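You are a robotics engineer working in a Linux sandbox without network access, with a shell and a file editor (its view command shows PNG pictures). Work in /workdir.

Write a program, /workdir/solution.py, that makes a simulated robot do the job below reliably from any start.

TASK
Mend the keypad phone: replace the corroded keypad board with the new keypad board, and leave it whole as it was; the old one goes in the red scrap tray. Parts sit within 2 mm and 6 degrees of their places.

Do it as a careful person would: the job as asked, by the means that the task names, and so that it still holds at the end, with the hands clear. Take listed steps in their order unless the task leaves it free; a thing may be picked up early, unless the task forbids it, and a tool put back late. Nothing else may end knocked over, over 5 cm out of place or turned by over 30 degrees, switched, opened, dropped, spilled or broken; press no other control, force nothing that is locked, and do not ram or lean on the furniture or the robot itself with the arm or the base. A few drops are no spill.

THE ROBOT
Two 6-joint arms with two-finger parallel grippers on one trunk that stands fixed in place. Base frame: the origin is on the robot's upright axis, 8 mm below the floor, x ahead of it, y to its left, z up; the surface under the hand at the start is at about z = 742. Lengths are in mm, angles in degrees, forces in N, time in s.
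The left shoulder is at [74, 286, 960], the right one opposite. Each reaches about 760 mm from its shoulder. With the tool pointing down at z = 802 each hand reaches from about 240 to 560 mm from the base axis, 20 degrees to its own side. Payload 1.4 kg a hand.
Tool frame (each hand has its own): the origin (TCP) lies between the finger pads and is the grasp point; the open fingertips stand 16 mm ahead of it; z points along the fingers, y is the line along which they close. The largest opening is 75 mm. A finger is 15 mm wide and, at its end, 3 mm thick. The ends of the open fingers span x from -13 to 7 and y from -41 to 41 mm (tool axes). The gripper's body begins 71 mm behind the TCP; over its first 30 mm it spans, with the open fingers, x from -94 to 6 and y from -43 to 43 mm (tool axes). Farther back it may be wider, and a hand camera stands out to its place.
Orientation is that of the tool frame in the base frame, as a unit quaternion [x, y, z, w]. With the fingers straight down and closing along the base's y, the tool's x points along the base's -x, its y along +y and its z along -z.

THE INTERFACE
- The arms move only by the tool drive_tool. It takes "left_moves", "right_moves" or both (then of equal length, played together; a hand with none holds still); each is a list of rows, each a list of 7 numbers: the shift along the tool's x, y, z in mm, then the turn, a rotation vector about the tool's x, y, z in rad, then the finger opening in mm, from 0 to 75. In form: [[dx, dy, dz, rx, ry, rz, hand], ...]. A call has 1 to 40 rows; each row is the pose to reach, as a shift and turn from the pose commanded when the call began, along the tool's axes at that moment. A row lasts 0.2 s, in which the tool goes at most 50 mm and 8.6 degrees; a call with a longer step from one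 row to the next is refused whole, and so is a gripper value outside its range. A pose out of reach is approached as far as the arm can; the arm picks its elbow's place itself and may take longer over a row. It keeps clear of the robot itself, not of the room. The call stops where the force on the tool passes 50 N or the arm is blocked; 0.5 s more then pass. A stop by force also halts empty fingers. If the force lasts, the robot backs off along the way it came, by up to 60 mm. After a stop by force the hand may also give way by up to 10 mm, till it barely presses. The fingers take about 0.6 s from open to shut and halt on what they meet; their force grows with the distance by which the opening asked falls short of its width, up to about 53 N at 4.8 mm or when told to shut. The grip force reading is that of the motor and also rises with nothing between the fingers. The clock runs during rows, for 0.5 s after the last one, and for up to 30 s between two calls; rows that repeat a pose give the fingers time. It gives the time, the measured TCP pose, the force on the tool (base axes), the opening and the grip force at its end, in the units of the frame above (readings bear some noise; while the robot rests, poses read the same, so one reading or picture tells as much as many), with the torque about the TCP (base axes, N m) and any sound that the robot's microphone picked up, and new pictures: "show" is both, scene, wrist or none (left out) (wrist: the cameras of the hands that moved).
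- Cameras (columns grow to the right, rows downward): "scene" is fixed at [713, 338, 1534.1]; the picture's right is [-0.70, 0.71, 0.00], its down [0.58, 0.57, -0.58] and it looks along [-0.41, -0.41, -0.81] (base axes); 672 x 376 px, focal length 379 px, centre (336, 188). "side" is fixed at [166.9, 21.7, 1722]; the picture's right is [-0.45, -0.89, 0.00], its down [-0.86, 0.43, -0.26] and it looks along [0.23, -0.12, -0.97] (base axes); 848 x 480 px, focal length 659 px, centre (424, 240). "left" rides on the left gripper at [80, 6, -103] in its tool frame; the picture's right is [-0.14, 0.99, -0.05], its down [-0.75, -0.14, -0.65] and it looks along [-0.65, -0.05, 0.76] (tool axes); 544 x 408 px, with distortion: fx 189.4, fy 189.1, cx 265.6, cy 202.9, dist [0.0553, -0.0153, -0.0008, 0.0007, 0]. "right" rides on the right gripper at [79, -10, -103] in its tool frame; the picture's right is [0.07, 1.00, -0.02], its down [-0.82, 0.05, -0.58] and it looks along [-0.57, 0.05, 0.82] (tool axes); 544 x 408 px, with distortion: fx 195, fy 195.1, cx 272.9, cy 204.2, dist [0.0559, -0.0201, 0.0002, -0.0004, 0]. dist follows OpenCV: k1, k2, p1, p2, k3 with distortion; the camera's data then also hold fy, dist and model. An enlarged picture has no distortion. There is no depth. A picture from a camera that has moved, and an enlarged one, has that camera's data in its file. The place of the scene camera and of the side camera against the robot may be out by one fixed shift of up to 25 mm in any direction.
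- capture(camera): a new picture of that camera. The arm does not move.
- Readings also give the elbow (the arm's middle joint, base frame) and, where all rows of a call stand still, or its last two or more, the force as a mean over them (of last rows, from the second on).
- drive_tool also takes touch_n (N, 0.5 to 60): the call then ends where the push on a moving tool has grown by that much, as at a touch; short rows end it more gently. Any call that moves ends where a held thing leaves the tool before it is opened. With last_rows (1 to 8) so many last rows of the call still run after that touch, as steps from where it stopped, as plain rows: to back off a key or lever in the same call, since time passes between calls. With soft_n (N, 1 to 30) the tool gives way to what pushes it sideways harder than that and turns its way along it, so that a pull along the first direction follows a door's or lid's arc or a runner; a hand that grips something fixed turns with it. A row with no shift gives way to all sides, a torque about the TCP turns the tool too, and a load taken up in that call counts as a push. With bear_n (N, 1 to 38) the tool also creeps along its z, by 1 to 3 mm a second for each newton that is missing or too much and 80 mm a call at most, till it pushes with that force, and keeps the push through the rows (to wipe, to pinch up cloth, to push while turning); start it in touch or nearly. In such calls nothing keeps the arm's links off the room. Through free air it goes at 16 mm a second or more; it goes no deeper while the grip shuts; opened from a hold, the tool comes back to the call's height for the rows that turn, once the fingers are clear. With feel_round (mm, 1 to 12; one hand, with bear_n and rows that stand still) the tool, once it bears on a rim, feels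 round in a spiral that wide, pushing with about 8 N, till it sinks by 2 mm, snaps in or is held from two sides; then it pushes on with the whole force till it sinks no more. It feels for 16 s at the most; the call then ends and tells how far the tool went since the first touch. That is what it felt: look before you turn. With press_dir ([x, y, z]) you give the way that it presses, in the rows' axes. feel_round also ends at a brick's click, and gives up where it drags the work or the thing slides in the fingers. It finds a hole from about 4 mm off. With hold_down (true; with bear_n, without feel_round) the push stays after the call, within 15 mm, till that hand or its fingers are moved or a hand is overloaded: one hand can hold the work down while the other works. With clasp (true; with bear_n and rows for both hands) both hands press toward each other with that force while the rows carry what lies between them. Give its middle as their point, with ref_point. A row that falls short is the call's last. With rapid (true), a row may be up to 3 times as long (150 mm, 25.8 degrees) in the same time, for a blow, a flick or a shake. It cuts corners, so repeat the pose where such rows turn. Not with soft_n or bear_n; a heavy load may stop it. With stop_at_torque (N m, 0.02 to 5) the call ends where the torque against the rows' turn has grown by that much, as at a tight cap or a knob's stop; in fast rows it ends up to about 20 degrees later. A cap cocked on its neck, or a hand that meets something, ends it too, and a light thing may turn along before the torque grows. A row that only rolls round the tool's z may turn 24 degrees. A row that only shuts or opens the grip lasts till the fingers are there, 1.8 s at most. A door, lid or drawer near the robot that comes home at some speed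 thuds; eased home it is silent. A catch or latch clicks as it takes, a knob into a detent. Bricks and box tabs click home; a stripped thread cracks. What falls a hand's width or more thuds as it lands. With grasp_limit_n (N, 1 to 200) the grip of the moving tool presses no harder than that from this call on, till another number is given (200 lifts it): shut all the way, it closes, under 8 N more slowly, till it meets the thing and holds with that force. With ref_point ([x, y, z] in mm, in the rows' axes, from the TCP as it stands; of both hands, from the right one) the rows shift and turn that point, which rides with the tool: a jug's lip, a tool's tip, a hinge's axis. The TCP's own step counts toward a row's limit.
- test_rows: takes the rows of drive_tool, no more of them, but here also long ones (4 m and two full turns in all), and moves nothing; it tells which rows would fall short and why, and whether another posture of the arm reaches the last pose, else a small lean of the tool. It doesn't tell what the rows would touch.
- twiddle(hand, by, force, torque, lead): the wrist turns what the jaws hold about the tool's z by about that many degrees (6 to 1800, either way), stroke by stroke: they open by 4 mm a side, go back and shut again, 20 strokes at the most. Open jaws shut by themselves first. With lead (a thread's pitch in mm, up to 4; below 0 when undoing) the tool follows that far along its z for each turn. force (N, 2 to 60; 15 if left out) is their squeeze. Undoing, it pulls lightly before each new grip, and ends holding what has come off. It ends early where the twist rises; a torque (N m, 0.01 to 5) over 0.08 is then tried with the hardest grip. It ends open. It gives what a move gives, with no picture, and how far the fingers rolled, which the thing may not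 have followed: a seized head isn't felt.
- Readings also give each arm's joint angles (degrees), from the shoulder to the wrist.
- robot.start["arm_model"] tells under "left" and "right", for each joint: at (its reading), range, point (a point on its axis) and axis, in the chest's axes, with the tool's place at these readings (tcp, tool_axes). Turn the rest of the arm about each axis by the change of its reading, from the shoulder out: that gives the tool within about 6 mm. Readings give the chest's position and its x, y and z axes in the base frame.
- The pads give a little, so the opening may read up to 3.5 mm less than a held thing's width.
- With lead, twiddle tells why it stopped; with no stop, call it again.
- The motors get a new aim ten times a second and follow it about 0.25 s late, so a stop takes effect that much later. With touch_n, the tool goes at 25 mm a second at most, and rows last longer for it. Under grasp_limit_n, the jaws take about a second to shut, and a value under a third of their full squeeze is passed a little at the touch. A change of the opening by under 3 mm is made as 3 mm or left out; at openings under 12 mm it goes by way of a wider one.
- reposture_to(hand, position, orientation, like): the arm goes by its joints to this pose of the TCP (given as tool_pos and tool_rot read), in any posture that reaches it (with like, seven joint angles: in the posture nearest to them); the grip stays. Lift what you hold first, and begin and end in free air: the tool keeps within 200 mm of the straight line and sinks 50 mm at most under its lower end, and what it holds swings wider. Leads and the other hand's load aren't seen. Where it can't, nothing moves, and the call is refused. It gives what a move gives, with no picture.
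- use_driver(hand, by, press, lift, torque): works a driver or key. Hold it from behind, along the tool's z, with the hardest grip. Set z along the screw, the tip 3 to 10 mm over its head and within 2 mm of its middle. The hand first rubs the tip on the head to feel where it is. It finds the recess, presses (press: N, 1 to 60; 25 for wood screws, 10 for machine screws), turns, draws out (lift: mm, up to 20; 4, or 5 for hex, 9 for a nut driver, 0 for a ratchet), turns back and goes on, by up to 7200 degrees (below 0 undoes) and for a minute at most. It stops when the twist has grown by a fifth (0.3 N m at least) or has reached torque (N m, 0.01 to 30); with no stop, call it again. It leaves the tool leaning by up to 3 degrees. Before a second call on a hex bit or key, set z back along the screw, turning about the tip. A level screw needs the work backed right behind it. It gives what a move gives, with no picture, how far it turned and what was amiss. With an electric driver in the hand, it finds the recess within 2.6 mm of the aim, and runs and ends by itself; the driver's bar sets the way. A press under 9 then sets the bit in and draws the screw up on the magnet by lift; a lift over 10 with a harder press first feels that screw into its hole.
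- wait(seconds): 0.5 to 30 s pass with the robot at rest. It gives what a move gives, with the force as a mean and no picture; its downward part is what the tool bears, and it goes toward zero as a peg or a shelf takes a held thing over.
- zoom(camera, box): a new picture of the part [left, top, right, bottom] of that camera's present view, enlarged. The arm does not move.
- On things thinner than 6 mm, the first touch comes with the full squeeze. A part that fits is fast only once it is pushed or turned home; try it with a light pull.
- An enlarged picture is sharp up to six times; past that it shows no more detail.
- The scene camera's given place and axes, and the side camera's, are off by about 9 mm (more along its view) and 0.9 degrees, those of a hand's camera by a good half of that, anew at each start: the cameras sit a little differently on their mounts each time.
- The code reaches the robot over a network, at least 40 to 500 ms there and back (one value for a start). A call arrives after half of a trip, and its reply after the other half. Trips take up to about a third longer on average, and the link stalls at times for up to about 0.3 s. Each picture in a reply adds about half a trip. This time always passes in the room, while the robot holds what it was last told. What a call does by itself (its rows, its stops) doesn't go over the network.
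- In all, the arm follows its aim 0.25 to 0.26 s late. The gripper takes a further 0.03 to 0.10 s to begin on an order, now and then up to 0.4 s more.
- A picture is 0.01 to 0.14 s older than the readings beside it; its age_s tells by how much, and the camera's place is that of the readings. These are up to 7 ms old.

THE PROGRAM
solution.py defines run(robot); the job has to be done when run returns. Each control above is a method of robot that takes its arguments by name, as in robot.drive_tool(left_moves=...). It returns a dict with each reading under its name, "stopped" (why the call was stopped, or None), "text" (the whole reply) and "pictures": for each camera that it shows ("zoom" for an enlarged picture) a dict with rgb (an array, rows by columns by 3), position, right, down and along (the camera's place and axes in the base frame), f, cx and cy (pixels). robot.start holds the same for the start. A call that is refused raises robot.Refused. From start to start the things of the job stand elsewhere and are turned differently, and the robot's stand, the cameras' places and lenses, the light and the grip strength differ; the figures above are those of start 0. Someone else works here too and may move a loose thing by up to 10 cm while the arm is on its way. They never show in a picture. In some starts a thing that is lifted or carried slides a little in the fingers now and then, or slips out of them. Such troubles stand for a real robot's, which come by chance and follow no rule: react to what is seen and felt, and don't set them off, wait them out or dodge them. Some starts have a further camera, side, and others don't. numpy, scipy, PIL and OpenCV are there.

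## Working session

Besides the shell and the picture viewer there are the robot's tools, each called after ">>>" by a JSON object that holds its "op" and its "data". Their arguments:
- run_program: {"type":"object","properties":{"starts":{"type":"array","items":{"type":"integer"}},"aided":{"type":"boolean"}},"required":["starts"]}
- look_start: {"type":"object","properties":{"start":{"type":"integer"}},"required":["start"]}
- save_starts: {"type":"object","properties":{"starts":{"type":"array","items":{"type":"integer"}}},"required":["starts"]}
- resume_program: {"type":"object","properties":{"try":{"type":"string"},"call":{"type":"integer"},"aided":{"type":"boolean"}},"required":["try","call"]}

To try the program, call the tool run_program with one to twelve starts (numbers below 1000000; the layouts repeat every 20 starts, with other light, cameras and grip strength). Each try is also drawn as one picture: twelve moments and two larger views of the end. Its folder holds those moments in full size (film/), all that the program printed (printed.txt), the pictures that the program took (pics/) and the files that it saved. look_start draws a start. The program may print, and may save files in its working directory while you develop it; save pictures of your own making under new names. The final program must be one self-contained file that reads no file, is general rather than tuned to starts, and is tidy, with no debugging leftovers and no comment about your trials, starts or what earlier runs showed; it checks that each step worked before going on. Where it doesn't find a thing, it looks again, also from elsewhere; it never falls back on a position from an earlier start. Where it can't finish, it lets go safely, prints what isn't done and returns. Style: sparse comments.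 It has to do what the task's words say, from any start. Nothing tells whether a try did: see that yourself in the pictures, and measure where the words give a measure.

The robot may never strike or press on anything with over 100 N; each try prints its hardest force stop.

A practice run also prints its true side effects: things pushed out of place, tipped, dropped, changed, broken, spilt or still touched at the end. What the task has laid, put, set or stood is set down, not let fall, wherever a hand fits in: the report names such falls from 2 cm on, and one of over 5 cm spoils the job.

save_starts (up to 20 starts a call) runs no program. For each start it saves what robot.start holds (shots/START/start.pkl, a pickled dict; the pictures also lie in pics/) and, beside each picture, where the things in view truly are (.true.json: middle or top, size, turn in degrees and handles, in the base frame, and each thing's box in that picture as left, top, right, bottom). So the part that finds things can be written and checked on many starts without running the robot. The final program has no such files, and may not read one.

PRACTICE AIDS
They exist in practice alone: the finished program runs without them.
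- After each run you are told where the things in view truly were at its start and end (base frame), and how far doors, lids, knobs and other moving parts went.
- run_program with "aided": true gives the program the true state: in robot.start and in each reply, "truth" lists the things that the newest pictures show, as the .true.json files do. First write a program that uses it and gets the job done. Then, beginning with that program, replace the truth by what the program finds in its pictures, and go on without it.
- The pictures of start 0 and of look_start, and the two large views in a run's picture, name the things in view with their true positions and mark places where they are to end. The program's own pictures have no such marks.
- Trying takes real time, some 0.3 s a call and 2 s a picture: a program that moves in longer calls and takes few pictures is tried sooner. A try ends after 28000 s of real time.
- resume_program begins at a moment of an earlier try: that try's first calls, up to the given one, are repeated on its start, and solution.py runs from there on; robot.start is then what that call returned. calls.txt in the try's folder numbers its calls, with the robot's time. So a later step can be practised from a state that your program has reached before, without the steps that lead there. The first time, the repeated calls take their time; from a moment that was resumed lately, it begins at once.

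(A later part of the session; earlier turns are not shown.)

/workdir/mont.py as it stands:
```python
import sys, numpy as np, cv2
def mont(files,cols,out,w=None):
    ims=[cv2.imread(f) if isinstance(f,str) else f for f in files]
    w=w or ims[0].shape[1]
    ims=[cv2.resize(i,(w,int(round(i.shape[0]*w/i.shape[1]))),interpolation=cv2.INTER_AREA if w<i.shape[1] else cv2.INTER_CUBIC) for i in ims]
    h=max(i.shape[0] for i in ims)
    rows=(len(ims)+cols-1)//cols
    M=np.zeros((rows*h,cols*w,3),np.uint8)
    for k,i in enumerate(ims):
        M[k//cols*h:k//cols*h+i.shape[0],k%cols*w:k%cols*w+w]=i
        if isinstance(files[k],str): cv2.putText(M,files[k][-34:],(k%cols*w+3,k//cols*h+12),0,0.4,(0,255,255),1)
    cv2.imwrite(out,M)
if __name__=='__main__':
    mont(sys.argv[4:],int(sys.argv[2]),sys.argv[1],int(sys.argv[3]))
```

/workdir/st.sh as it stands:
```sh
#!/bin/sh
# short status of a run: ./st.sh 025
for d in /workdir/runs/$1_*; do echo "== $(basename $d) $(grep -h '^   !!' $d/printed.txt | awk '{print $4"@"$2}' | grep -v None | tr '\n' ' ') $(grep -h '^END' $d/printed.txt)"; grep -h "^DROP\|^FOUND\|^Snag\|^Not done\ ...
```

```bash
cd /workdir && ./st.sh 042 && wc -l src/*.py
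```

```text
== 042_start40 pop@128 snap@576  END t 594 cpu 8
      1 The phone is mended and the corroded board is in the scrap tray.
== 042_start41 pop@127 snap@581  END t 598 cpu 8
      1 The phone is mended and the corroded board is in the scrap tray.
== 042_start42 pop@114 snap@550  END t 564 cpu 8
      1 The phone is mended and the corroded board is in the scrap tray.
== 042_start43 pop@120 snap,@122 snap@562  END t 575 cpu 10
      1 The phone is mended and the corroded board is in the scrap tray.
== 042_start44 pop@116 snap@603  END t 617 cpu 9
      1 Snag: the left arm stopped in row 7 (left hand): the held thing left the tool; the commanded pose is now the measured on
      1 The phone is mended and the corroded board is in the scrap tray.
== 042_start45 pop@134 snap@516  END t 529 cpu 8
      1 The phone is mended and the corroded board is in the scrap tray.
== 042_start47 pop@110 snap@452  END t 467 cpu 7
      1 The phone is mended and the corroded board is in the scrap tray.
== 042_start49 pop@114 SHORT@317 SHORT@321 snap@517  END t 532 cpu 8
      1 Snag: the right arm fell short.
      1 The phone is mended and the corroded board is in the scrap tray.
== 042_start53 pop@46  END t 1344 cpu 95
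      1 Snag: the holder isn't seen.
      3 Snag: the front cover isn't found.
      1 Snag: the right camera doesn't show the fingers and the phone.
      4 Snag: the front cover isn't found.
      1 Not done: finding the things, taking the cover off, taking the frame out, putting the corroded board in the tray, fittin
== 042_start54 pop@146 snap@709  END t 724 cpu 10
      1 The phone is mended and the corroded board is in the scrap tray.
   94 src/a_geom.py
  123 src/b_shapes.py
  179 src/c_vision.py
  226 src/d_hand.py
  325 src/e_eyes.py
  422 src/f_job.py
 1369 total
```

```bash
cd /workdir && head -150 runs/042_start53/printed.txt | cut -c1-220; ls runs/042_start53 | head -40
```

```text
    go l (250.0,400.0,930.0 y0.0 t0.0) err [-1.9 -1.5  2.3] [-0.8  0.1 -0.1] short 2.3 F [ 0.3 -1.6 -0.3]  e118
    go r (250.0,-400.0,930.0 y0.0 t0.0) err [-3.9  2.2 -0.2] [0.3 0.3 0.5] short -0.2 F [0.2 0.5 0. ]  e119
> search front cover t 7
    go r (271.0,-5.4,956.0 y0.0 t0.0) err [ 0.6 -1.   2.1] [-0.5 -0.1 -0.2] short 2.1 F [-1.5 -2.9 -0.6]  e77
> spot right front cover False t 14
   v001 r front cover r 14 q 0.38 [ -3.6  -0.6 -15.7   2.1   1.1  -0.6] (313.5,-13.6,730.3 y174.7 t2.4)
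   v001 r front cover r 14 q 0.97 [  4.7   0.6 -16.   -2.8   1.   -0.4] (314.6,-13.8,730.0 y-5.2 t2.9)
   v001 r front cover r 4 q 0.97 [ 0.1 -0.  -0.1 -0.1 -0.  -0. ] (314.6,-13.8,729.9 y-5.2 t3.0)
    go r (283.9,-141.5,926.0 y-5.2 t0.0) err [-0.6  1.3 -0.7] [0.1 0.3 0.2] short -0.7 F [0.6 1.5 0.3]  e106
  eye right True [  88.3   -6.4 -106.3]
> spot right front cover t 19
   v003 r front cover r 14 q 0.38 [ -2.1  -6.9 -16.5   4.9  -0.2   0.6] (289.2,-2.3,729.5 y173.2 t4.9)
   v003 r front cover r 14 q 0.94 [  3.4   7.6 -17.6  -4.2   2.7   1.9] (290.6,-1.8,728.4 y-5.6 t5.0)
   v003 r front cover r 4 q 0.94 [ 0.   0.  -0.1 -0.  -0.   0. ] (290.6,-1.8,728.4 y-5.6 t5.0)
  holder (311.6,22.4,744.9 y-5.5 t0.0) [-0.  0.  0. -0. -0. -0.] [ 0.  -1.5 -1.5 -1.5 -1.7  0.1]
    go r (312.6,22.4,815.9 y-5.5 t0.0) err [-0.  -0.5 -1.1] [0. 0. 0.] short -1.0 F [ 0.6 -0.7 -0.4] se e84
   v004 r phone holder r 4 q 0.13 [-7.5 -1.8 10.1  0.3  0.3  0.1] (304.0,21.3,755.0 y-5.4 t0.4)
   v004 r phone holder r 25 q 0.63 [ 15.9  12.2 -31.2  -0.5   0.    0. ] (328.6,33.1,713.7 y-5.5 t0.5)
    go r (312.6,22.4,800.9 y-5.5 t0.0) err [-7.6 -3.1 12.5] [ 0.4  1.7 -0.7] short 13.3 F [ 0.7 -0.9  6.5] se e80
    go r (312.6,22.4,756.9 y-5.5 t0.0) err [-6.8 -1.8 54.6] [-0.9  2.9 -0.6] short 55.6 F [-1.6 -2.5 25. ] seto e80
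   v005 r phone holder r 4 q 0.19 [-1.4 -1.6  4.4 -2.   3.8 -0.1] (310.1,21.0,749.3 y-5.7 t4.3)
   v005 r phone holder r 25 q 0.22 [ -0.8 -10.7 -20.8   9.   -1.3   0.1] (309.8,11.9,724.1 y-5.5 t9.1)
   v005 r phone holder r 12 q 0.29 [-1.3 -1.4 15.8  7.5 -0.5  0.1] (310.2,21.2,760.7 y-5.4 t7.5)
Snag: the holder isn't seen.
> empty_hands t 37
   !! 46 right pop None [-0.5  0.8  0.2]
    go r (250.0,-400.0,926.9 y0.0 t0.0) err [-0.6  2.9 -8. ] [-0.3 -1.1  0.6] short -7.6 F [-0.5  0.8  0.2]  e118
> search front cover t 46
    go l (312.6,22.4,922.9 y-5.5 t0.0) err [-1.2  0.8  2.4] [ 0.6 -0.4 -0.1] short 2.4 F [-1.3  1.9 -0.5]  e78
> spot left front cover True t 51
   v006 l front cover r 14 q 0.19 [-1.4  1.1 -6.7 -3.5 -1.4  1.2] (577.8,35.8,736.2 y158.0 t3.7)
   v006 l front cover r 14 q 0.24 [-3.1  0.1 -8.7  3.9 -0.2  0.3] (574.1,38.7,734.2 y-22.9 t3.9)
   v007 l front cover r 14 q 0.30 [  2.8 -10.7  -3.9   0.4  -0.8  -1.7] (470.5,295.1,739.0 y0.2 t0.9)
   v007 l front cover r 14 q 0.30 [-2.8 10.7 -3.9 -0.4  0.8 -1.7] (470.5,295.1,739.0 y-179.8 t0.9)
   v008 l front cover r 14 q 0.06 [-3.2 -5.8  4.9  0.8  1.1  3.8] (343.4,-178.9,747.8 y36.4 t1.3)
   v008 l front cover r 14 q 0.13 [ 5.1 -8.4 -4.6 -3.4  2.6 -4.7] (334.1,-167.9,738.3 y-152.2 t4.3)
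   v009 l front cover r 14 q 0.04 [ -2.9 -11.9   2.2   0.1  -0.8   0.4] (567.3,-71.0,745.1 y163.9 t0.8)
   v009 l front cover r 14 q 0.05 [ 3.3 11.8  1.1 -0.1  4.2  0. ] (567.6,-71.2,744.0 y-16.5 t4.2)
   v010 l front cover r 14 q 0.20 [  2.1 -23.1  -2.6   0.4   0.1  -7.2] (305.7,-60.4,746.3 y-12.7 t0.5)
   v010 l front cover r 14 q 0.01 [ 0.  22.1  4.3 -0.5  0.5 -6.9] (308.0,-15.3,744.6 y-12.1 t22.5)
   v010 l front cover r 14 q 0.19 [  4.4 -10.6  -2.2   1.   -2.5  -4.8] (309.4,-46.7,742.8 y-10.9 t23.0)
   v010 l front cover r 14 q 0.19 [  5.7 -17.9  10.3  -6.3   5.6   8.7] (303.9,-56.0,759.2 y-15.1 t8.4)
   v010 l front cover r 14 q 0.01 [ 0.  22.4  4.3 -0.5 -0.8 10.8] (314.7,-16.8,744.5 y-13.2 t22.4)
   v010 l front cover r 14 q 0.08 [  7.3 -12.5   4.1  -2.1  -1.3   2.8] (307.3,-52.3,748.0 y-21.3 t20.0)
   v010 l front cover r 14 q 0.23 [ -3.2 -18.4  -8.5   1.4   0.7 -22.9] (306.7,-55.9,740.4 y-10.4 t1.6)
   v010 l front cover r 14 q 0.05 [-7.2 -0.6  1.5 -0.4 -0.6  7. ] (298.8,-38.8,750.5 y19.2 t22.4)
    go l (250.0,400.0,926.9 y0.0 t0.0) err [-4.  -0.7 -0.9] [-0.3  0.5 -0.2] short -0.9 F [-2.3 -0.2 -0.5]  e120
    go r (282.2,-56.2,922.9 y-5.5 t0.0) err [ 0.1 -2.3 -5.6] [-0.9 -0.9  0.2] short -5.0 F [-1.1 -1.8 -0.5]  e93
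> spot right front cover False t 71
   v011 r front cover r 14 q 0.10 [-12.2   6.6  -6.1   2.2  -3.9   1.3] (327.3,-206.8,736.8 y35.0 t4.5)
   v011 r front cover r 14 q 0.11 [-12.5  -3.1  -5.6  -0.7  -0.3  -4.6] (349.9,-196.0,737.3 y-150.9 t0.8)
   v012 r front cover r 14 q 0.24 [16.4 -3.2  0.2 -0.5  0.3 13. ] (432.6,378.0,743.1 y-177.9 t0.6)
   v012 r front cover r 14 q 0.26 [-16.7  -2.3   3.7  -0.   -1.5  11.6] (431.3,372.7,746.6 y0.7 t1.5)
    go r (250.0,-400.0,926.9 y0.0 t0.0) err [-2.8  2.3 -9.9] [ 0.1 -0.9  0.7] short -9.3 F [-1.8  1.8  0.2]  e118
    go l (385.4,361.7,922.9 y-5.5 t0.0) err [-2.3  2.3  1.3] [-0.3 -0.6  0. ] short 1.3 F [-2.8  0.5 -0.4]  e90
> spot left front cover False t 82
   v013 l front cover r 14 q 0.02 [-2.   2.   3.  -0.6  0.1  0.6] (352.8,64.7,745.9 y129.7 t0.6)
   v013 l front cover r 14 q 0.01 [ 2.  -0.9  2.3  0.3 -0.1  1.2] (353.6,65.4,745.2 y-49.7 t0.3)
    go l (256.0,479.9,922.9 y-5.5 t0.0) err [-0.1  1.8 -2.3] [-0.2  0.6 -0.3] short -2.3 F [ 1.2  0.4 -1.4]  e110
> spot left front cover False t 87
    go l (342.4,19.5,922.9 y-5.5 t0.0) err [-0.8  2.   2.6] [ 1.1 -0.2  0.1] short 2.6 F [-1.4  2.3 -0.8]  e69
> spot left front cover False t 94
   v014 l front cover r 14 q 0.22 [-4.6 11.5 -3.5 -0.3  0.9  0. ] (470.9,293.5,739.4 y-180.0 t1.0)
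   v014 l front cover r 14 q 0.22 [  4.7 -11.5  -3.5   0.3  -0.9   0. ] (470.9,293.5,739.4 y0.0 t1.0)
   v015 l front cover r 14 q 0.13 [-4.6  1.2 -7.6 -1.3 -2.5  2.9] (568.8,33.6,735.3 y156.4 t2.8)
   v015 l front cover r 14 q 0.23 [ 0.7 -1.2 -7.7  2.9 -1.2  0.9] (565.3,35.4,735.2 y-25.7 t3.1)
    go l (256.0,29.1,922.9 y-5.5 t0.0) err [ 2.7 -0.1 -3.3] [0.  0.8 0.2] short -3.3 F [ 0.8 -2.1  1. ]  e91
> spot left front cover False t 100
   v016 l front cover r 14 q 0.31 [-1.2 12.2 -2.6  1.1  2.4 -1.1] (467.4,294.1,740.3 y179.0 t2.6)
   v016 l front cover r 14 q 0.31 [  1.2 -12.2  -2.6  -1.1  -2.4  -1.1] (467.4,294.1,740.3 y-1.0 t2.6)
   v017 l front cover r 14 q 0.27 [ 4.7 -6.  -1.4 -3.1  1.4 -1.7] (598.2,44.9,741.5 y154.3 t3.3)
   v017 l front cover r 14 q 0.18 [-2.3  7.3 -2.8  5.8  0.6 -0.6] (600.8,45.1,740.1 y-24.6 t5.8)
   v018 l front cover r 14 q 0.11 [  2.7   4.6 -10.2   0.7  -3.1  -3.9] (339.3,-173.6,732.7 y27.4 t3.1)
   v018 l front cover r 14 q 0.04 [  3.3   7.2   8.8  -1.8   5.2 -13.6] (340.2,-186.8,751.7 y-162.4 t5.5)
   v019 l front cover r 14 q 0.35 [-0.7  9.  -7.1 -4.2 -2.  -5.3] (591.9,-111.6,735.8 y148.2 t4.7)
   v019 l front cover r 14 q 0.25 [-0.9 -8.8 -8.3  0.4 -1.9 -7.1] (590.5,-110.7,734.6 y-33.7 t1.9)
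    go l (353.9,138.9,922.9 y-5.5 t0.0) err [-1.5 -2.4  1.4] [ 0.3 -0.5 -0.2] short 1.4 F [-2.3  0.8 -1.6]  e89
> spot left front cover False t 107
   v020 l front cover r 14 q 0.27 [-4.2 14.3 -0.6 -0.5  1.4 -0.4] (472.9,298.2,742.3 y179.6 t1.5)
   v020 l front cover r 14 q 0.26 [  4.2 -14.3  -0.5   0.5  -1.4  -0.4] (472.9,298.2,742.3 y-0.4 t1.5)
    go l (250.0,400.0,926.9 y0.0 t0.0) err [ 0.1  0.5 -1.3] [-0.7  0.3  0.1] short -1.3 F [ 1.3 -0.2  0.2]  e119
    go r (331.0,-100.0,922.9 y-5.5 t0.0) err [-1.6  0.3 -6.4] [-0.9 -0.7 -0.1] short -6.0 F [-3.9 -3.3 -0.9]  e89
> spot right front cover False t 117
   v021 r front cover r 14 q 0.01 [ 0. -0.  0.  0.  0. -0.] (242.9,-372.2,742.9 y114.8 t0.0)
   v021 r front cover r 14 q 0.01 [ 0.  0.  0. -0. -0. -0.] (242.9,-372.2,742.9 y-65.2 t0.0)
   v022 r front cover r 14 q 0.45 [ 6.1 -1.4  0.  -4.8  3.8 -8.5] (600.6,-51.7,742.9 y155.4 t6.1)
   v022 r front cover r 14 q 0.45 [  5.2  12.2 -14.6   8.9  -2.1  -1. ] (614.5,-44.5,728.3 y-17.1 t9.1)
   v023 r front cover r 14 q 0.19 [-8.7  8.4 -2.7 -4.5 -1.2 -7.7] (438.3,395.7,740.2 y0.5 t4.7)
   v023 r front cover r 14 q 0.18 [12.3 -4.6  1.8 -0.   0.2 -5.6] (435.2,391.5,744.7 y-177.4 t0.2)
   v024 r front cover r 14 q 0.27 [ 21.3   2.3 -14.6   2.5  -1.8  -4.7] (354.9,-183.0,728.3 y17.0 t3.1)
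   v024 r front cover r 14 q 0.16 [ -7.3  -5.5 -12.7  -3.6  -0.2  -7.5] (340.7,-185.3,730.1 y-165.7 t3.6)
    go r (256.0,-90.4,922.9 y-5.5 t0.0) err [ 3.3  2.8 -6.8] [-0.8 -0.7 -0.2] short -7.3 F [ 1.2 -0.2 -0.9]  e103
> spot right front cover False t 123
   v025 r front cover r 14 q 0.23 [-10.7   5.1   0.4  -3.9  -2.5  -3.2] (430.3,374.1,743.3 y-0.9 t4.6)
   v025 r front cover r 14 q 0.22 [11.9 -6.8 -1.   0.4 -0.4 -0.3] (429.1,375.7,741.9 y-178.1 t0.5)
   v026 r front cover r 14 q 0.48 [  8.4  -5.6  -6.7 -10.5   3.1  -6.1] (649.6,-61.4,736.2 y157.7 t10.9)
   v026 r front cover r 4 q 0.46 [ 0.8  0.1  0.6 -0.9 -0.1  0.1] (648.8,-61.2,736.7 y157.8 t11.8)
   v026 r front cover r 14 q 0.15 [-5.3  6.9 -9.4  5.8 -4.  -1.7] (652.9,-61.0,733.5 y-17.9 t7.0)
    go r (250.0,-400.0,926.9 y0.0 t0.0) err [-3.8  1.4 -8.7] [ 0.3 -0.9  0.6] short -7.9 F [-1.5  0.7 -1.2]  e118
    go l (256.0,148.5,922.9 y-5.5 t0.0) err [-2.   2.8 -0.3] [ 0.   0.3 -0.1] short -0.3 F [-1.4  1.5 -0.8]  e113
> spot left front cover False t 134
   v027 l front cover r 14 q 0.07 [ 3.6  3.9 10.9  3.8  0.9  0.3] (420.5,349.3,753.8 y42.2 t3.9)
   v027 l front cover r 14 q 0.12 [-6.2 -3.5 12.7 -1.6  0.5 -1. ] (422.8,350.7,755.6 y-139.2 t1.7)
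   v028 l front cover r 14 q 0.14 [-3.9 -4.4  3.6  0.8  0.4  1.3] (346.8,-168.2,746.5 y36.8 t0.9)
   v028 l front cover r 14 q 0.04 [ 4.   6.7  2.5  1.4 -0.2  1.1] (348.1,-170.2,745.4 y-143.3 t1.4)
   v029 l front cover r 14 q 0.33 [-1.1 11.4 -5.  -5.3 -3.9 -4.9] (596.9,3.8,737.9 y148.7 t6.6)
   v029 l front cover r 14 q 0.18 [  1.5 -11.2  -7.   -0.5  -0.8  -7.1] (597.3,3.8,735.9 y-33.6 t0.9)
    go l (250.0,400.0,926.9 y0.0 t0.0) err [-0.8 -0.8 -0.7] [-0.3  0.2 -0. ] short -0.7 F [-1.6 -0.6 -0.6]  e119
    go r (319.5,-219.4,922.9 y-5.5 t0.0) err [ 0.   0.8 -7.6] [-0.8 -1.  -0.2] short -7.4 F [-2.7 -0.7 -0.1]  e105
> spot right front cover False t 144
   v030 r front cover r 14 q 0.17 [ 4.1 -3.3 -1.6 -0.4 -2.2 -2.3] (568.6,23.5,741.3 y4.9 t2.2)
   v030 r front cover r 14 q 0.20 [-2.7  5.2  0.4 -1.   2.5 -2.4] (567.3,21.5,743.3 y-175.3 t2.7)
   v031 r front cover r 14 q 0.13 [  5.7  -5.8 -25.1  -4.9  -2.3  -8.8] (328.0,-176.2,717.8 y15.4 t5.4)
   v031 r front cover r 14 q 0.17 [-10.6   7.3 -22.7   3.1  -1.5  -6.5] (333.0,-175.5,720.2 y-162.4 t3.5)
   v032 r front cover r 14 q 0.11 [ 3.6  2.7 -0.3 -0.6 -0.4  1.9] (556.2,40.2,742.6 y42.1 t0.7)
   v032 r front cover r 14 q 0.10 [ 0.3 -0.9  1.4  1.1 -0.2  1.4] (554.4,36.4,744.3 y-138.4 t1.2)
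   v033 r front cover r 14 q 0.01 [ 0.  0. -0. -0. -0.  0.] (228.8,-420.0,742.9 y90.0 t0.0)
   v033 r front cover r 14 q 0.01 [-0.  0. -0.  0. -0.  0.] (228.8,-420.0,742.9 y-90.0 t0.0)
    go r (250.0,-400.0,926.9 y0.0 t0.0) err [  0.3   0.3 -14.4] [-0.1 -0.7  0.6] short -14.5 F [ 0.6  0.3 -0.6]  e118
    go l (365.4,258.4,922.9 y-5.5 t0.0) err [1.1 0.4 0.6] [ 0.2 -0.7  0. ] short 0.6 F [-1.3 -0.2 -1.2]  e96
> spot left front cover False t 155
   v034 l front cover r 14 q 0.10 [-19.1 -13.8 -10.    1.1  -5.1  10.6] (331.0,-10.3,732.9 y161.7 t5.2)
   v034 l front cover r 14 q 0.13 [ 19.5  12.9 -10.9  -0.7   4.6  11.1] (331.0,-11.3,732.0 y-17.7 t4.6)
   v035 l front cover r 14 q 0.36 [-2.9 11.7  1.3 -0.9 -0.3  3. ] (473.5,300.3,744.2 y179.4 t1.0)
   v035 l front cover r 14 q 0.36 [  2.9 -11.7   1.3   0.9   0.3   3. ] (473.5,300.3,744.2 y-0.6 t1.0)
    go l (250.0,400.0,926.9 y0.0 t0.0) err [ 2.5 -0.   0.9] [-0.2  0.2 -0. ] short 0.9 F [ 1.6 -0.8  0.6]  e118
    go r (256.0,-209.8,922.9 y-5.5 t0.0) err [-1.9  1.3 -9.3] [-1.  -1.1 -0.2] short -8.8 F [-2.2 -0.9 -0.6]  e119
> spot right front cover False t 164
   v036 r front cover r 14 q 0.39 [-5.1 -0.3 -0.3  2.7  2.6  0. ] (567.3,-148.3,742.6 y2.2 t3.8)
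   v036 r front cover r 14 q 0.35 [-5.9 -0.3 -8.5 -5.1 -0.5  1.5] (578.4,-147.2,734.4 y-176.4 t5.1)
   v037 r front cover r 14 q 0.09 [-7.5 -8.8 -4.2 -1.2 -0.3 -6.7] (321.5,-188.5,738.7 y26.0 t1.2)
   v037 r front cover r 14 q 0.14 [ 1.1 -4.3 -4.2  0.5 -1.5 -7. ] (319.9,-174.0,738.7 y-154.4 t1.5)
   v038 r front cover r 14 q 0.06 [ 2.6  6.8  2.1 -1.8  0.8  2.8] (618.4,180.0,745.0 y59.8 t1.9)
   v038 r front cover r 14 q 0.04 [-3.9 -8.3  3.7  1.7 -0.5  3. ] (617.9,181.9,746.6 y-120.0 t1.8)
   v039 r front cover r 14 q 0.12 [-2.8 -4.   8.4 -2.6  2.8 -2.2] (423.2,365.8,751.3 y8.1 t3.8)
   v039 r front cover r 14 q 0.13 [ 7.9  6.8 10.6  1.8 -0.8 -6.2] (418.7,362.1,753.5 y-175.9 t1.9)
    go r (250.0,-400.0,926.9 y0.0 t0.0) err [-2.   2.4 -8.9] [-0.  -1.   0.6] short -8.4 F [-1.3  1.3 -0.7]  e118
    go l (265.9,268.0,922.9 y-5.5 t0.0) err [-2.3  0.7  1. ] [0.4 0.2 0.1] short 1.0 F [0.6 0.2 0.1]  e120
> spot left front cover False t 174
   v040 l front cover r 14 q 0.31 [ 1.3  9.6 -0.3 -0.8  0.8 -0.7] (471.2,304.2,742.6 y179.3 t1.2)
   v040 l front cover r 14 q 0.31 [-1.3 -9.6 -0.3  0.8 -0.8 -0.7] (471.2,304.2,742.6 y-0.7 t1.2)
   v041 l front cover r 14 q 0.09 [-10.8  -8.    6.5  -0.7  -4.   -9.5] (297.8,-28.3,749.4 y-8.3 t4.0)
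   v041 l front cover r 14 q 0.18 [  1.    6.8   9.7  -0.8  -3.  -17.8] (307.4,-26.9,752.6 y163.4 t3.1)
    go l (250.0,400.0,926.9 y0.0 t0.0) err [ 1.2 -1.   0.1] [-0.3 -0.1  0. ] short 0.1 F [-1.  -1.9 -0.8]  e119
    go r (308.0,-338.9,922.9 y-5.5 t0.0) err [-3.3  2.1 -9. ] [-0.4 -1.2 -0.1] short -8.3 F [-2.  -0.5 -2. ]  e110
> spot right front cover False t 182
   v042 r front cover r 14 q 0.24 [ -2.1   2.  -13.5  -5.2   0.3  -8. ] (307.8,-154.0,729.4 y15.8 t5.2)
   v042 r front cover r 14 q 0.23 [ -8.2   1.6 -11.4   5.8  -5.4  -2.7] (318.7,-153.2,731.5 y-159.2 t7.9)
   v043 r front cover r 14 q 0.08 [-1.8 -4.3 -4.5  0.9  0.4  0.3] (548.7,-65.3,738.4 y30.7 t1.0)
   v043 r front cover r 14 q 0.07 [ 3.9 -8.8 -4.7 -0.9 -1.  -4.1] (540.3,-55.1,738.2 y-153.7 t1.3)
calls.txt
film
film.png
pics
printed.txt
solution.py
v001.jpg
v001.pkl
v002.jpg
v002.pkl
v003.jpg
v003.pkl
v004.jpg
v004.pkl
v005.jpg
v005.pkl
v006.jpg
v006.pkl
v007.jpg
v007.pkl
v008.jpg
v008.pkl
v009.jpg
v009.pkl
v010.jpg
v010.pkl
v011.jpg
v011.pkl
v012.jpg
v012.pkl
v013.jpg
v013.pkl
v014.jpg
v014.pkl
v015.jpg
v015.pkl
v016.jpg
v016.pkl
v017.jpg
v017.pkl
```

```bash
cd /workdir && python3 mont.py view/a.png 3 540 runs/042_start53/v00[1-6].jpg && cat src/e_eyes.py
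```

```text
# ---------------------------------------------------------------- where things are

PLATE = 8        # thickness of the holder's plate
SURE = 0.62      # share of edge points that a fit needs
ROOM = (10, 18)  # free margin round a thing: at its ends, and at its sides for the fingers
LEANS = (0, 5, -5, 10, -10, 15, -15, 20, -20, 25, 30, 35, -25, -30, -35)


class Bench:
    def __init__(self, robot):
        self.robot = robot
        self.hands = [Hand(robot, "left"), Hand(robot, "right")]
        self.holder = Thing("phone holder", holder_shape(), (170, 100, 0))
        self.cover = Thing("front cover", cover_shape(), (118, 52, 18.1), ORANGE, (0, 6.55), 4, 22, 45)
        self.keypad = Thing("keypad", keypad_shape(), (44, 38, 6.5), DARK, (-23, 3.4), 3, 8, 6)
        riders = [self.keypad, Thing("display", display_shape(), (39, 35, 6), DARK, (22.4, 3.4), 3, 8, 8),
                  Thing("earpiece", earpiece_shape(), (8, 16, 6), GOLD, (50.1, 3.4), 3, 8, 8)]
        self.frame = Thing("mid frame", frame_shape(), (112, 44, 3.4), GREY, (0, 12.3), -2, 10, 18, riders)
        self.old = Thing("corroded board", board_shape(OLIVE), (108, 42, 3.2), OLIVE, (0, 9), -1.3, 13, 18)
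        self.new = Thing("new board", board_shape(GREEN, True), (108, 42, 3.2), GREEN, (0, 9), -1.3, 13, 18)
        self.tray = Thing("scrap tray", tray_shape(), (154, 96, 24), RED)
        self.rest = Thing("board rest", [], (115, 100, 8))
        self.parts = [self.cover, self.frame, self.old, self.new]
        self.table = 740.0  # a rough figure until the holder has been seen
        self.views = []
        self.sightings = []
        self.last_picture = None

    def seat(self, part):
        base = self.frame.pose if part in self.frame.riders else self.holder.pose
        return base @ scaled(part.seat, self.hands[0].scale)

    def local(self, T):
        return (inv(self.holder.pose) @ T)[:3, 3]

    def besides(self, part):
        return [t for t in (self.holder, self.tray, self.rest, *self.parts) if t is not part and t.pose is not None]

    # -------- getting about

    def other(self, hand):
        return self.hands[hand is self.hands[0]]

    def nearer_first(self, place):
        return sorted(self.hands, key=lambda hand: -hand.side * place[1, 3])

    def park(self, hand):
        if not hand.parked:
            self.travel(hand, flat(250, 400 * hand.side, self.table + 190) @ DOWN, alone=False)
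            hand.parked = True

    def travel(self, hand, target, alone=True, settle=False):
        """Rises, crosses in front of the leaflet that stands behind the phone, and comes down on the target."""
        if alone:
            self.park(self.other(hand))
        lowest = self.table + 80
        if hand.held:
            lowest = self.carry_height(hand.held) + (target[2, 3] - (target @ hand.grip)[2, 3])
        ends = [raised(T, max(0, lowest - T[2, 3])) for T in (hand.tool, target)]
        way = []
        if apart(*ends) > 25 or np.abs(gap(*ends)[3:]).max() > 12:
            way = [ends[0], *(self.drawn_back(T) for T in ends if apart(*ends) > 60), ends[1]]
        hand.go(*way, target, step=18 if hand.held else 30, settle=settle)

    def carry_height(self, part):
        return self.table + (45 if part is self.cover else 35)

    def drawn_back(self, T):
        if self.holder.pose is None:
            return T
        return pose(-max(0, self.local(T)[0] - 40) * self.holder.pose[:3, 0]) @ T

    def least_lean(self, place):
        """Near the leaflet the hand has to lean back from it."""
        x, y, _ = self.local(place)
        return min((x - 60) / 2.2, 30) if abs(y) < 320 else min(LEANS)

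    def lookout(self, hand, place, height=170):
        """Takes the hand to where it overlooks a place, if it can."""
        if self.holder.pose is None:
            T = flat(270, place[1, 3], self.table + 200)
        else:
            T = self.drawn_back(flat(*place[:2, 3], self.table + height, yaw_of(self.holder.pose)))
        T[:2, 3] = np.clip(T[:2, 3], (255, -480), (480, 480))
        lean = next((lean for lean in LEANS if hand.reaches(T @ grasp_pose(0, lean))), None)
        if lean is not None:
            hand.opening = 75
            self.travel(hand, T @ grasp_pose(0, lean))
            hand.note(self.robot.wait(seconds=0.5))
        return lean is not None

    # -------- looking

    def picture(self, hand, things, margin):
        points = np.vstack([apply(T, corners(thing.lo - (margin, margin, 0), thing.hi + (margin, margin, 0))) for thing, T in things])
        return hand.masked(hand.zoom(points))

    def measure(self, hand, pic, thing, guess, reach):
        def to_camera(T):
            return scaled(inv(hand.camera) @ T, 1 / hand.scale)

        T = to_camera(guess)
        above = [p for p in self.parts if p is not thing and p.pose is not None and (thing in (self.holder, self.tray) or p is hand.held)]
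        boxes = [(to_camera(p.pose), p.lo - 1, p.hi + (1, 1, 7 if p.riders else 0)) for p in above]
        T, quality = fit(pic, thing.with_riders(), T, reach, boxes)
        if thing.riders:
            T, outline = fit(pic, thing.shape, T, 0, boxes + [(T @ r.seat, r.lo, r.hi) for r in thing.riders])
            quality = 0.75 * outline + 0.25 * quality
        T = hand.camera @ scaled(T, hand.scale)
        level = guess[2, 3] if thing is hand.held else self.floor(thing, guess)
        if thing in (self.tray, *self.frame.riders) and abs(T[2, 3] - level) < 40:
            ray = T[:3, 3] - hand.camera[:3, 3]
            T = levelled(pose(ray * (level - T[2, 3]) / ray[2]) @ T)
        return T, quality

    def floor(self, thing, T):
        """The height of what lies under a thing whose picture doesn't tell its distance."""
        bases = (self.frame, self.holder) if thing in self.frame.riders else ()
        return next((base.pose[2, 3] + base.size[2] for base in bases if base.covers(T[:3, 3])), self.table)

    def locate(self, hand, pic, thing, reaches):
        """The pose of a thing that is near where it was thought to be, or None."""
        likely = []
        for reach in reaches:
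            T, quality = self.measure(hand, pic, thing, thing.pose, reach)
            if quality > SURE:
                return T
            if quality > 0.35 and np.abs(gap(thing.pose, T)).max() < 3:
                likely.append(T)
        return likely[0] if likely else None

    def track(self, hand, pic, thing, reaches=(4, 14)):
        T = self.locate(hand, pic, thing, reaches)
        thing.lost = T is None
        if not thing.lost:
            thing.pose = T
        return not thing.lost

    def look(self, hand, thing=None, anchoring=True):
        """One picture for what the hand holds, the hand's own place over the holder, and one more thing."""
        if hand.held:
            hand.held.pose = hand.tool @ hand.grip
        at_holder = anchoring and apart(hand.tool, self.holder.pose) < 80
        subjects = [t for t in (hand.held, self.holder if at_holder else None, thing) if t]
        pic = self.last_picture = self.picture(hand, [(t, t.pose) for t in subjects], 5 if at_holder else 14)
        if hand.held:
            if not self.track(hand, pic, hand.held):
                raise Trouble(f"the {hand.held.name} isn't seen in the hand")
            hand.grip = inv(hand.tool) @ hand.held.pose
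        if at_holder:
            self.anchor(hand, pic)
        return thing is None or self.track(hand, pic, thing)

    def anchor(self, hand, pic):
        T = self.locate(hand, pic, self.holder, (4, 25, 12))
        if T is None:
            raise Trouble("the holder isn't seen")
        hand.anchor(self.holder.pose @ inv(T) @ hand.tool)
        if hand.held:
            hand.held.pose = hand.tool @ hand.grip

    def on_bench(self, T):
        """False for the drawings on the leaflet and the like."""
        if not self.sightings:
            return tilt_of(T) < 20 and abs(T[2, 3] - self.table - 10) < 45
        x, y, z = self.local(T)
        return tilt_of(T) < 45 and -28 < z < 40 and (x < 135 or abs(y) > 170)

    def plausible(self, pic, thing, T):
        if thing in (self.old, self.new) and looks_corroded(pic, T) != (thing is self.old):
            return False
        return self.on_bench(T) and (thing is not self.tray or apart(T, self.holder.pose) > 80)

    def guesses(self, hand, thing, closely):
        """Pictures, each with poses to try: on patches of the thing's colour, then round where it was lost."""
        self.views.append(hand.wide_view())
        heading = yaw_of(thing.pose if thing is self.frame else hand.tool @ DOWN)
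        for blob in filter(self.on_bench, blobs(self.views[-1], thing, self.table)):
            poses = [blob @ flat(yaw=yaw) for yaw in range(0, 360, 90 if thing in self.frame.riders else 180)]
            if thing in (self.tray, self.frame):
                poses = [T for T in poses if abs(wrap(yaw_of(T) - heading)) <= 90]
            yield self.picture(hand, [(thing, blob)], 25), poses
        if closely:
            last = flat(*thing.pose[:2, 3], self.table + 12, yaw_of(thing.pose))
            shifts = product((0, -20, 20), range(-60, 61, 20), (0, -18, 18), (0, -22, 22))
            yield self.picture(hand, [(thing, last)], 60), [last @ flat(x, y, 0, yaw) @ pose(turn=(roll, 0, 0)) for x, y, yaw, roll in shifts]

    def spot(self, hand, thing, closely=False):
        """Looks for a thing in the whole of the hand's view."""
        best, found = SURE, None
        for pic, poses in self.guesses(hand, thing, closely):
            for guess in poses:
                T, quality = self.measure(hand, pic, thing, guess, 14)
                if quality > 0.45:
                    T, quality = self.measure(hand, pic, thing, T, 4)
                if quality > best and self.plausible(pic, thing, T):
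                    best, found = quality, T
            if best > 0.78:
                break
        if found is not None:
            thing.pose, thing.lost = found, False
        return found is not None

    def search(self, thing):
        def places():
            row = flat(350) if self.holder.pose is None else self.holder.pose
            last = row if thing.pose is None else thing.pose
            if thing.pose is not None:
                yield last
            for camera in ("scene", "side"):
                if camera in self.robot.start["pictures"]:
                    yield from blobs(Picture(self.robot.capture(camera=camera)["pictures"][camera]), thing, self.table)[:2]
            yield from sorted((row @ flat(x, y) for x in (30, -70) for y in range(-360, 361, 120)), key=lambda T: apart(T, last))

        for place in places():
            hand = self.nearer_first(place)[0]
            if self.lookout(hand, place) and self.spot(hand, thing, place is thing.pose and thing is not self.tray):
                return
        raise Trouble(f"the {thing.name} isn't found")

    def bare_table(self):
        """A test of points for having had the table's colour when they were last seen."""
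        cell, xs, ys = 5, np.arange(-250, 120, 5), np.arange(-520, 520, 5)
        points = apply(self.holder.pose, grid(xs, ys, [-PLATE])).reshape(len(ys), len(xs), 3)
        beside = (np.abs(xs) < 70) & (np.abs(np.abs(ys) - 200) < 130)[:, None]
        bare = np.zeros(beside.shape, bool)
        for view in self.views[-12:]:
            colour, shown = view.colours(points)
            colour = colour[..., :3]
            if (shown & beside).sum() > 400:
                bare[shown] = np.ptp(colour[shown] - np.median(colour[shown & beside], axis=0), axis=1) < 0.2

        def test(P):
            i, j = np.rint((apply(inv(self.holder.pose), P)[:, :2] - (xs[0], ys[0])) / cell).astype(int).T
            return bare[j, i].mean() > 0.95

        return test

    def spots(self, part, near, yaws=(0,)):
        """Places where the part and the fingers round it would meet only the table, the nearest first."""
        bare = self.bare_table()
        places = [self.holder.pose @ flat(x, y, -PLATE) for x in range(-140, 31, 15) for y in range(-405, 406, 15)]
        for place, yaw in product(sorted(places, key=lambda T: apart(T, near)), yaws):
            P = apply(place @ flat(yaw=yaw), part.outline(ROOM))
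            if bare(P) and not any(thing.covers(P, 8) for thing in self.besides(part)):
                yield place @ flat(yaw=yaw)

    # -------- first survey

    def upright(self, hand):
        """The smallest lean at which the hand can work on the phone, or None."""
        return next((a for a in LEANS if all(hand.reaches(self.holder.pose @ grasp_pose(z, a)) for z in (0, 60))), None)

    def touch_plate(self, hand, lean):
        """The scale of the phone follows from a picture taken with the fingertips on the holder's plate."""
        for depth in (4, 8, 12, 16):
            if hand.go(self.holder.pose @ grasp_pose(-depth, lean), step=8, settle=True, touching=True) > 2.5:
                break
        self.look(hand)
        tips = apply(inv(self.holder.pose) @ hand.tool, FINGERTIP + [(0, y, 0) for y in (-39, 39)])
        eye = self.local(hand.camera)[2]
        scale = hand.scale * (eye - tips[:, 2].min()) / eye
        if not 0.88 < scale < 1.12:
            raise Trouble("the holder's plate isn't felt where it is seen")
        hand.scale = scale
        self.anchor(hand, self.last_picture)

    def remember(self, hand):
        self.sightings.append((hand, hand.q, scaled(inv(hand.camera) @ self.holder.pose, 1 / hand.scale)))

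    def reconcile(self):
        """The holder's pose and the joint offsets that agree best with all sightings."""
        def misfit(x):
            out = [x[4:] / np.radians(2.5)]
            for hand, q, seen in self.sightings:
                tool = hand.chain.forward(q + x[4:].reshape(2, 6)[self.hands.index(hand)])[0]
                out.append(gap(flat(*x[:4]), tool @ hand.eye @ scaled(seen, hand.scale)) / (2, 2, 2, 0.7, 0.7, 0.7))
            return np.concatenate(out)

        x = least_squares(misfit, np.r_[self.holder.pose[:3, 3], yaw_of(self.holder.pose), np.zeros(12)], x_scale="jac").x
        self.holder.pose, self.table = flat(*x[:4]), x[2] - PLATE
        self.cover.pose = self.seat(self.cover)
        for hand, offsets in zip(self.hands, x[4:].reshape(2, 6)):
            hand.offsets = offsets

    def calibrate(self, hand):
        for x, y in ((-20, 130), (-20, 200), (-60, 40), (-60, 280)):
            if self.lookout(hand, self.holder.pose @ flat(x, y * hand.side)) and hand.calibrate_eye() and self.spot(hand, self.cover):
                break
        else:
            raise Trouble(f"the {hand.name} camera doesn't show the fingers and the phone")
        self.holder.pose = self.cover.pose @ inv(self.cover.seat)
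        self.remember(hand)
        self.reconcile()
        lean = self.upright(hand)
        if lean is not None:
            self.travel(hand, self.holder.pose @ grasp_pose(55, lean), settle=True)
            self.look(hand)
            self.remember(hand)
            hand.go(self.holder.pose @ grasp_pose(40, lean), settle=True)
            self.touch_plate(hand, lean)
            self.remember(hand)
            hand.go(self.holder.pose @ grasp_pose(55, lean))
            self.reconcile()

    def survey(self):
        self.sightings = []
        for hand in self.hands:
            self.park(hand)
        self.search(self.cover)
        self.holder.pose = levelled(self.cover.pose) @ inv(self.cover.seat)
        first, second = self.nearer_first(self.holder.pose)
        self.calibrate(first)
        second.scale = first.scale
        self.calibrate(second)
        self.views = []
        for hand in (second, first):
            thing = self.tray if hand.side > 0 else self.new
            if not (self.lookout(hand, self.holder.pose @ flat(-40, 220 * hand.side)) and self.spot(hand, thing)):
                self.search(thing)
        self.rest.pose = levelled(self.new.pose)
        for part in (self.frame, self.old):
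            part.pose = self.seat(part)
```

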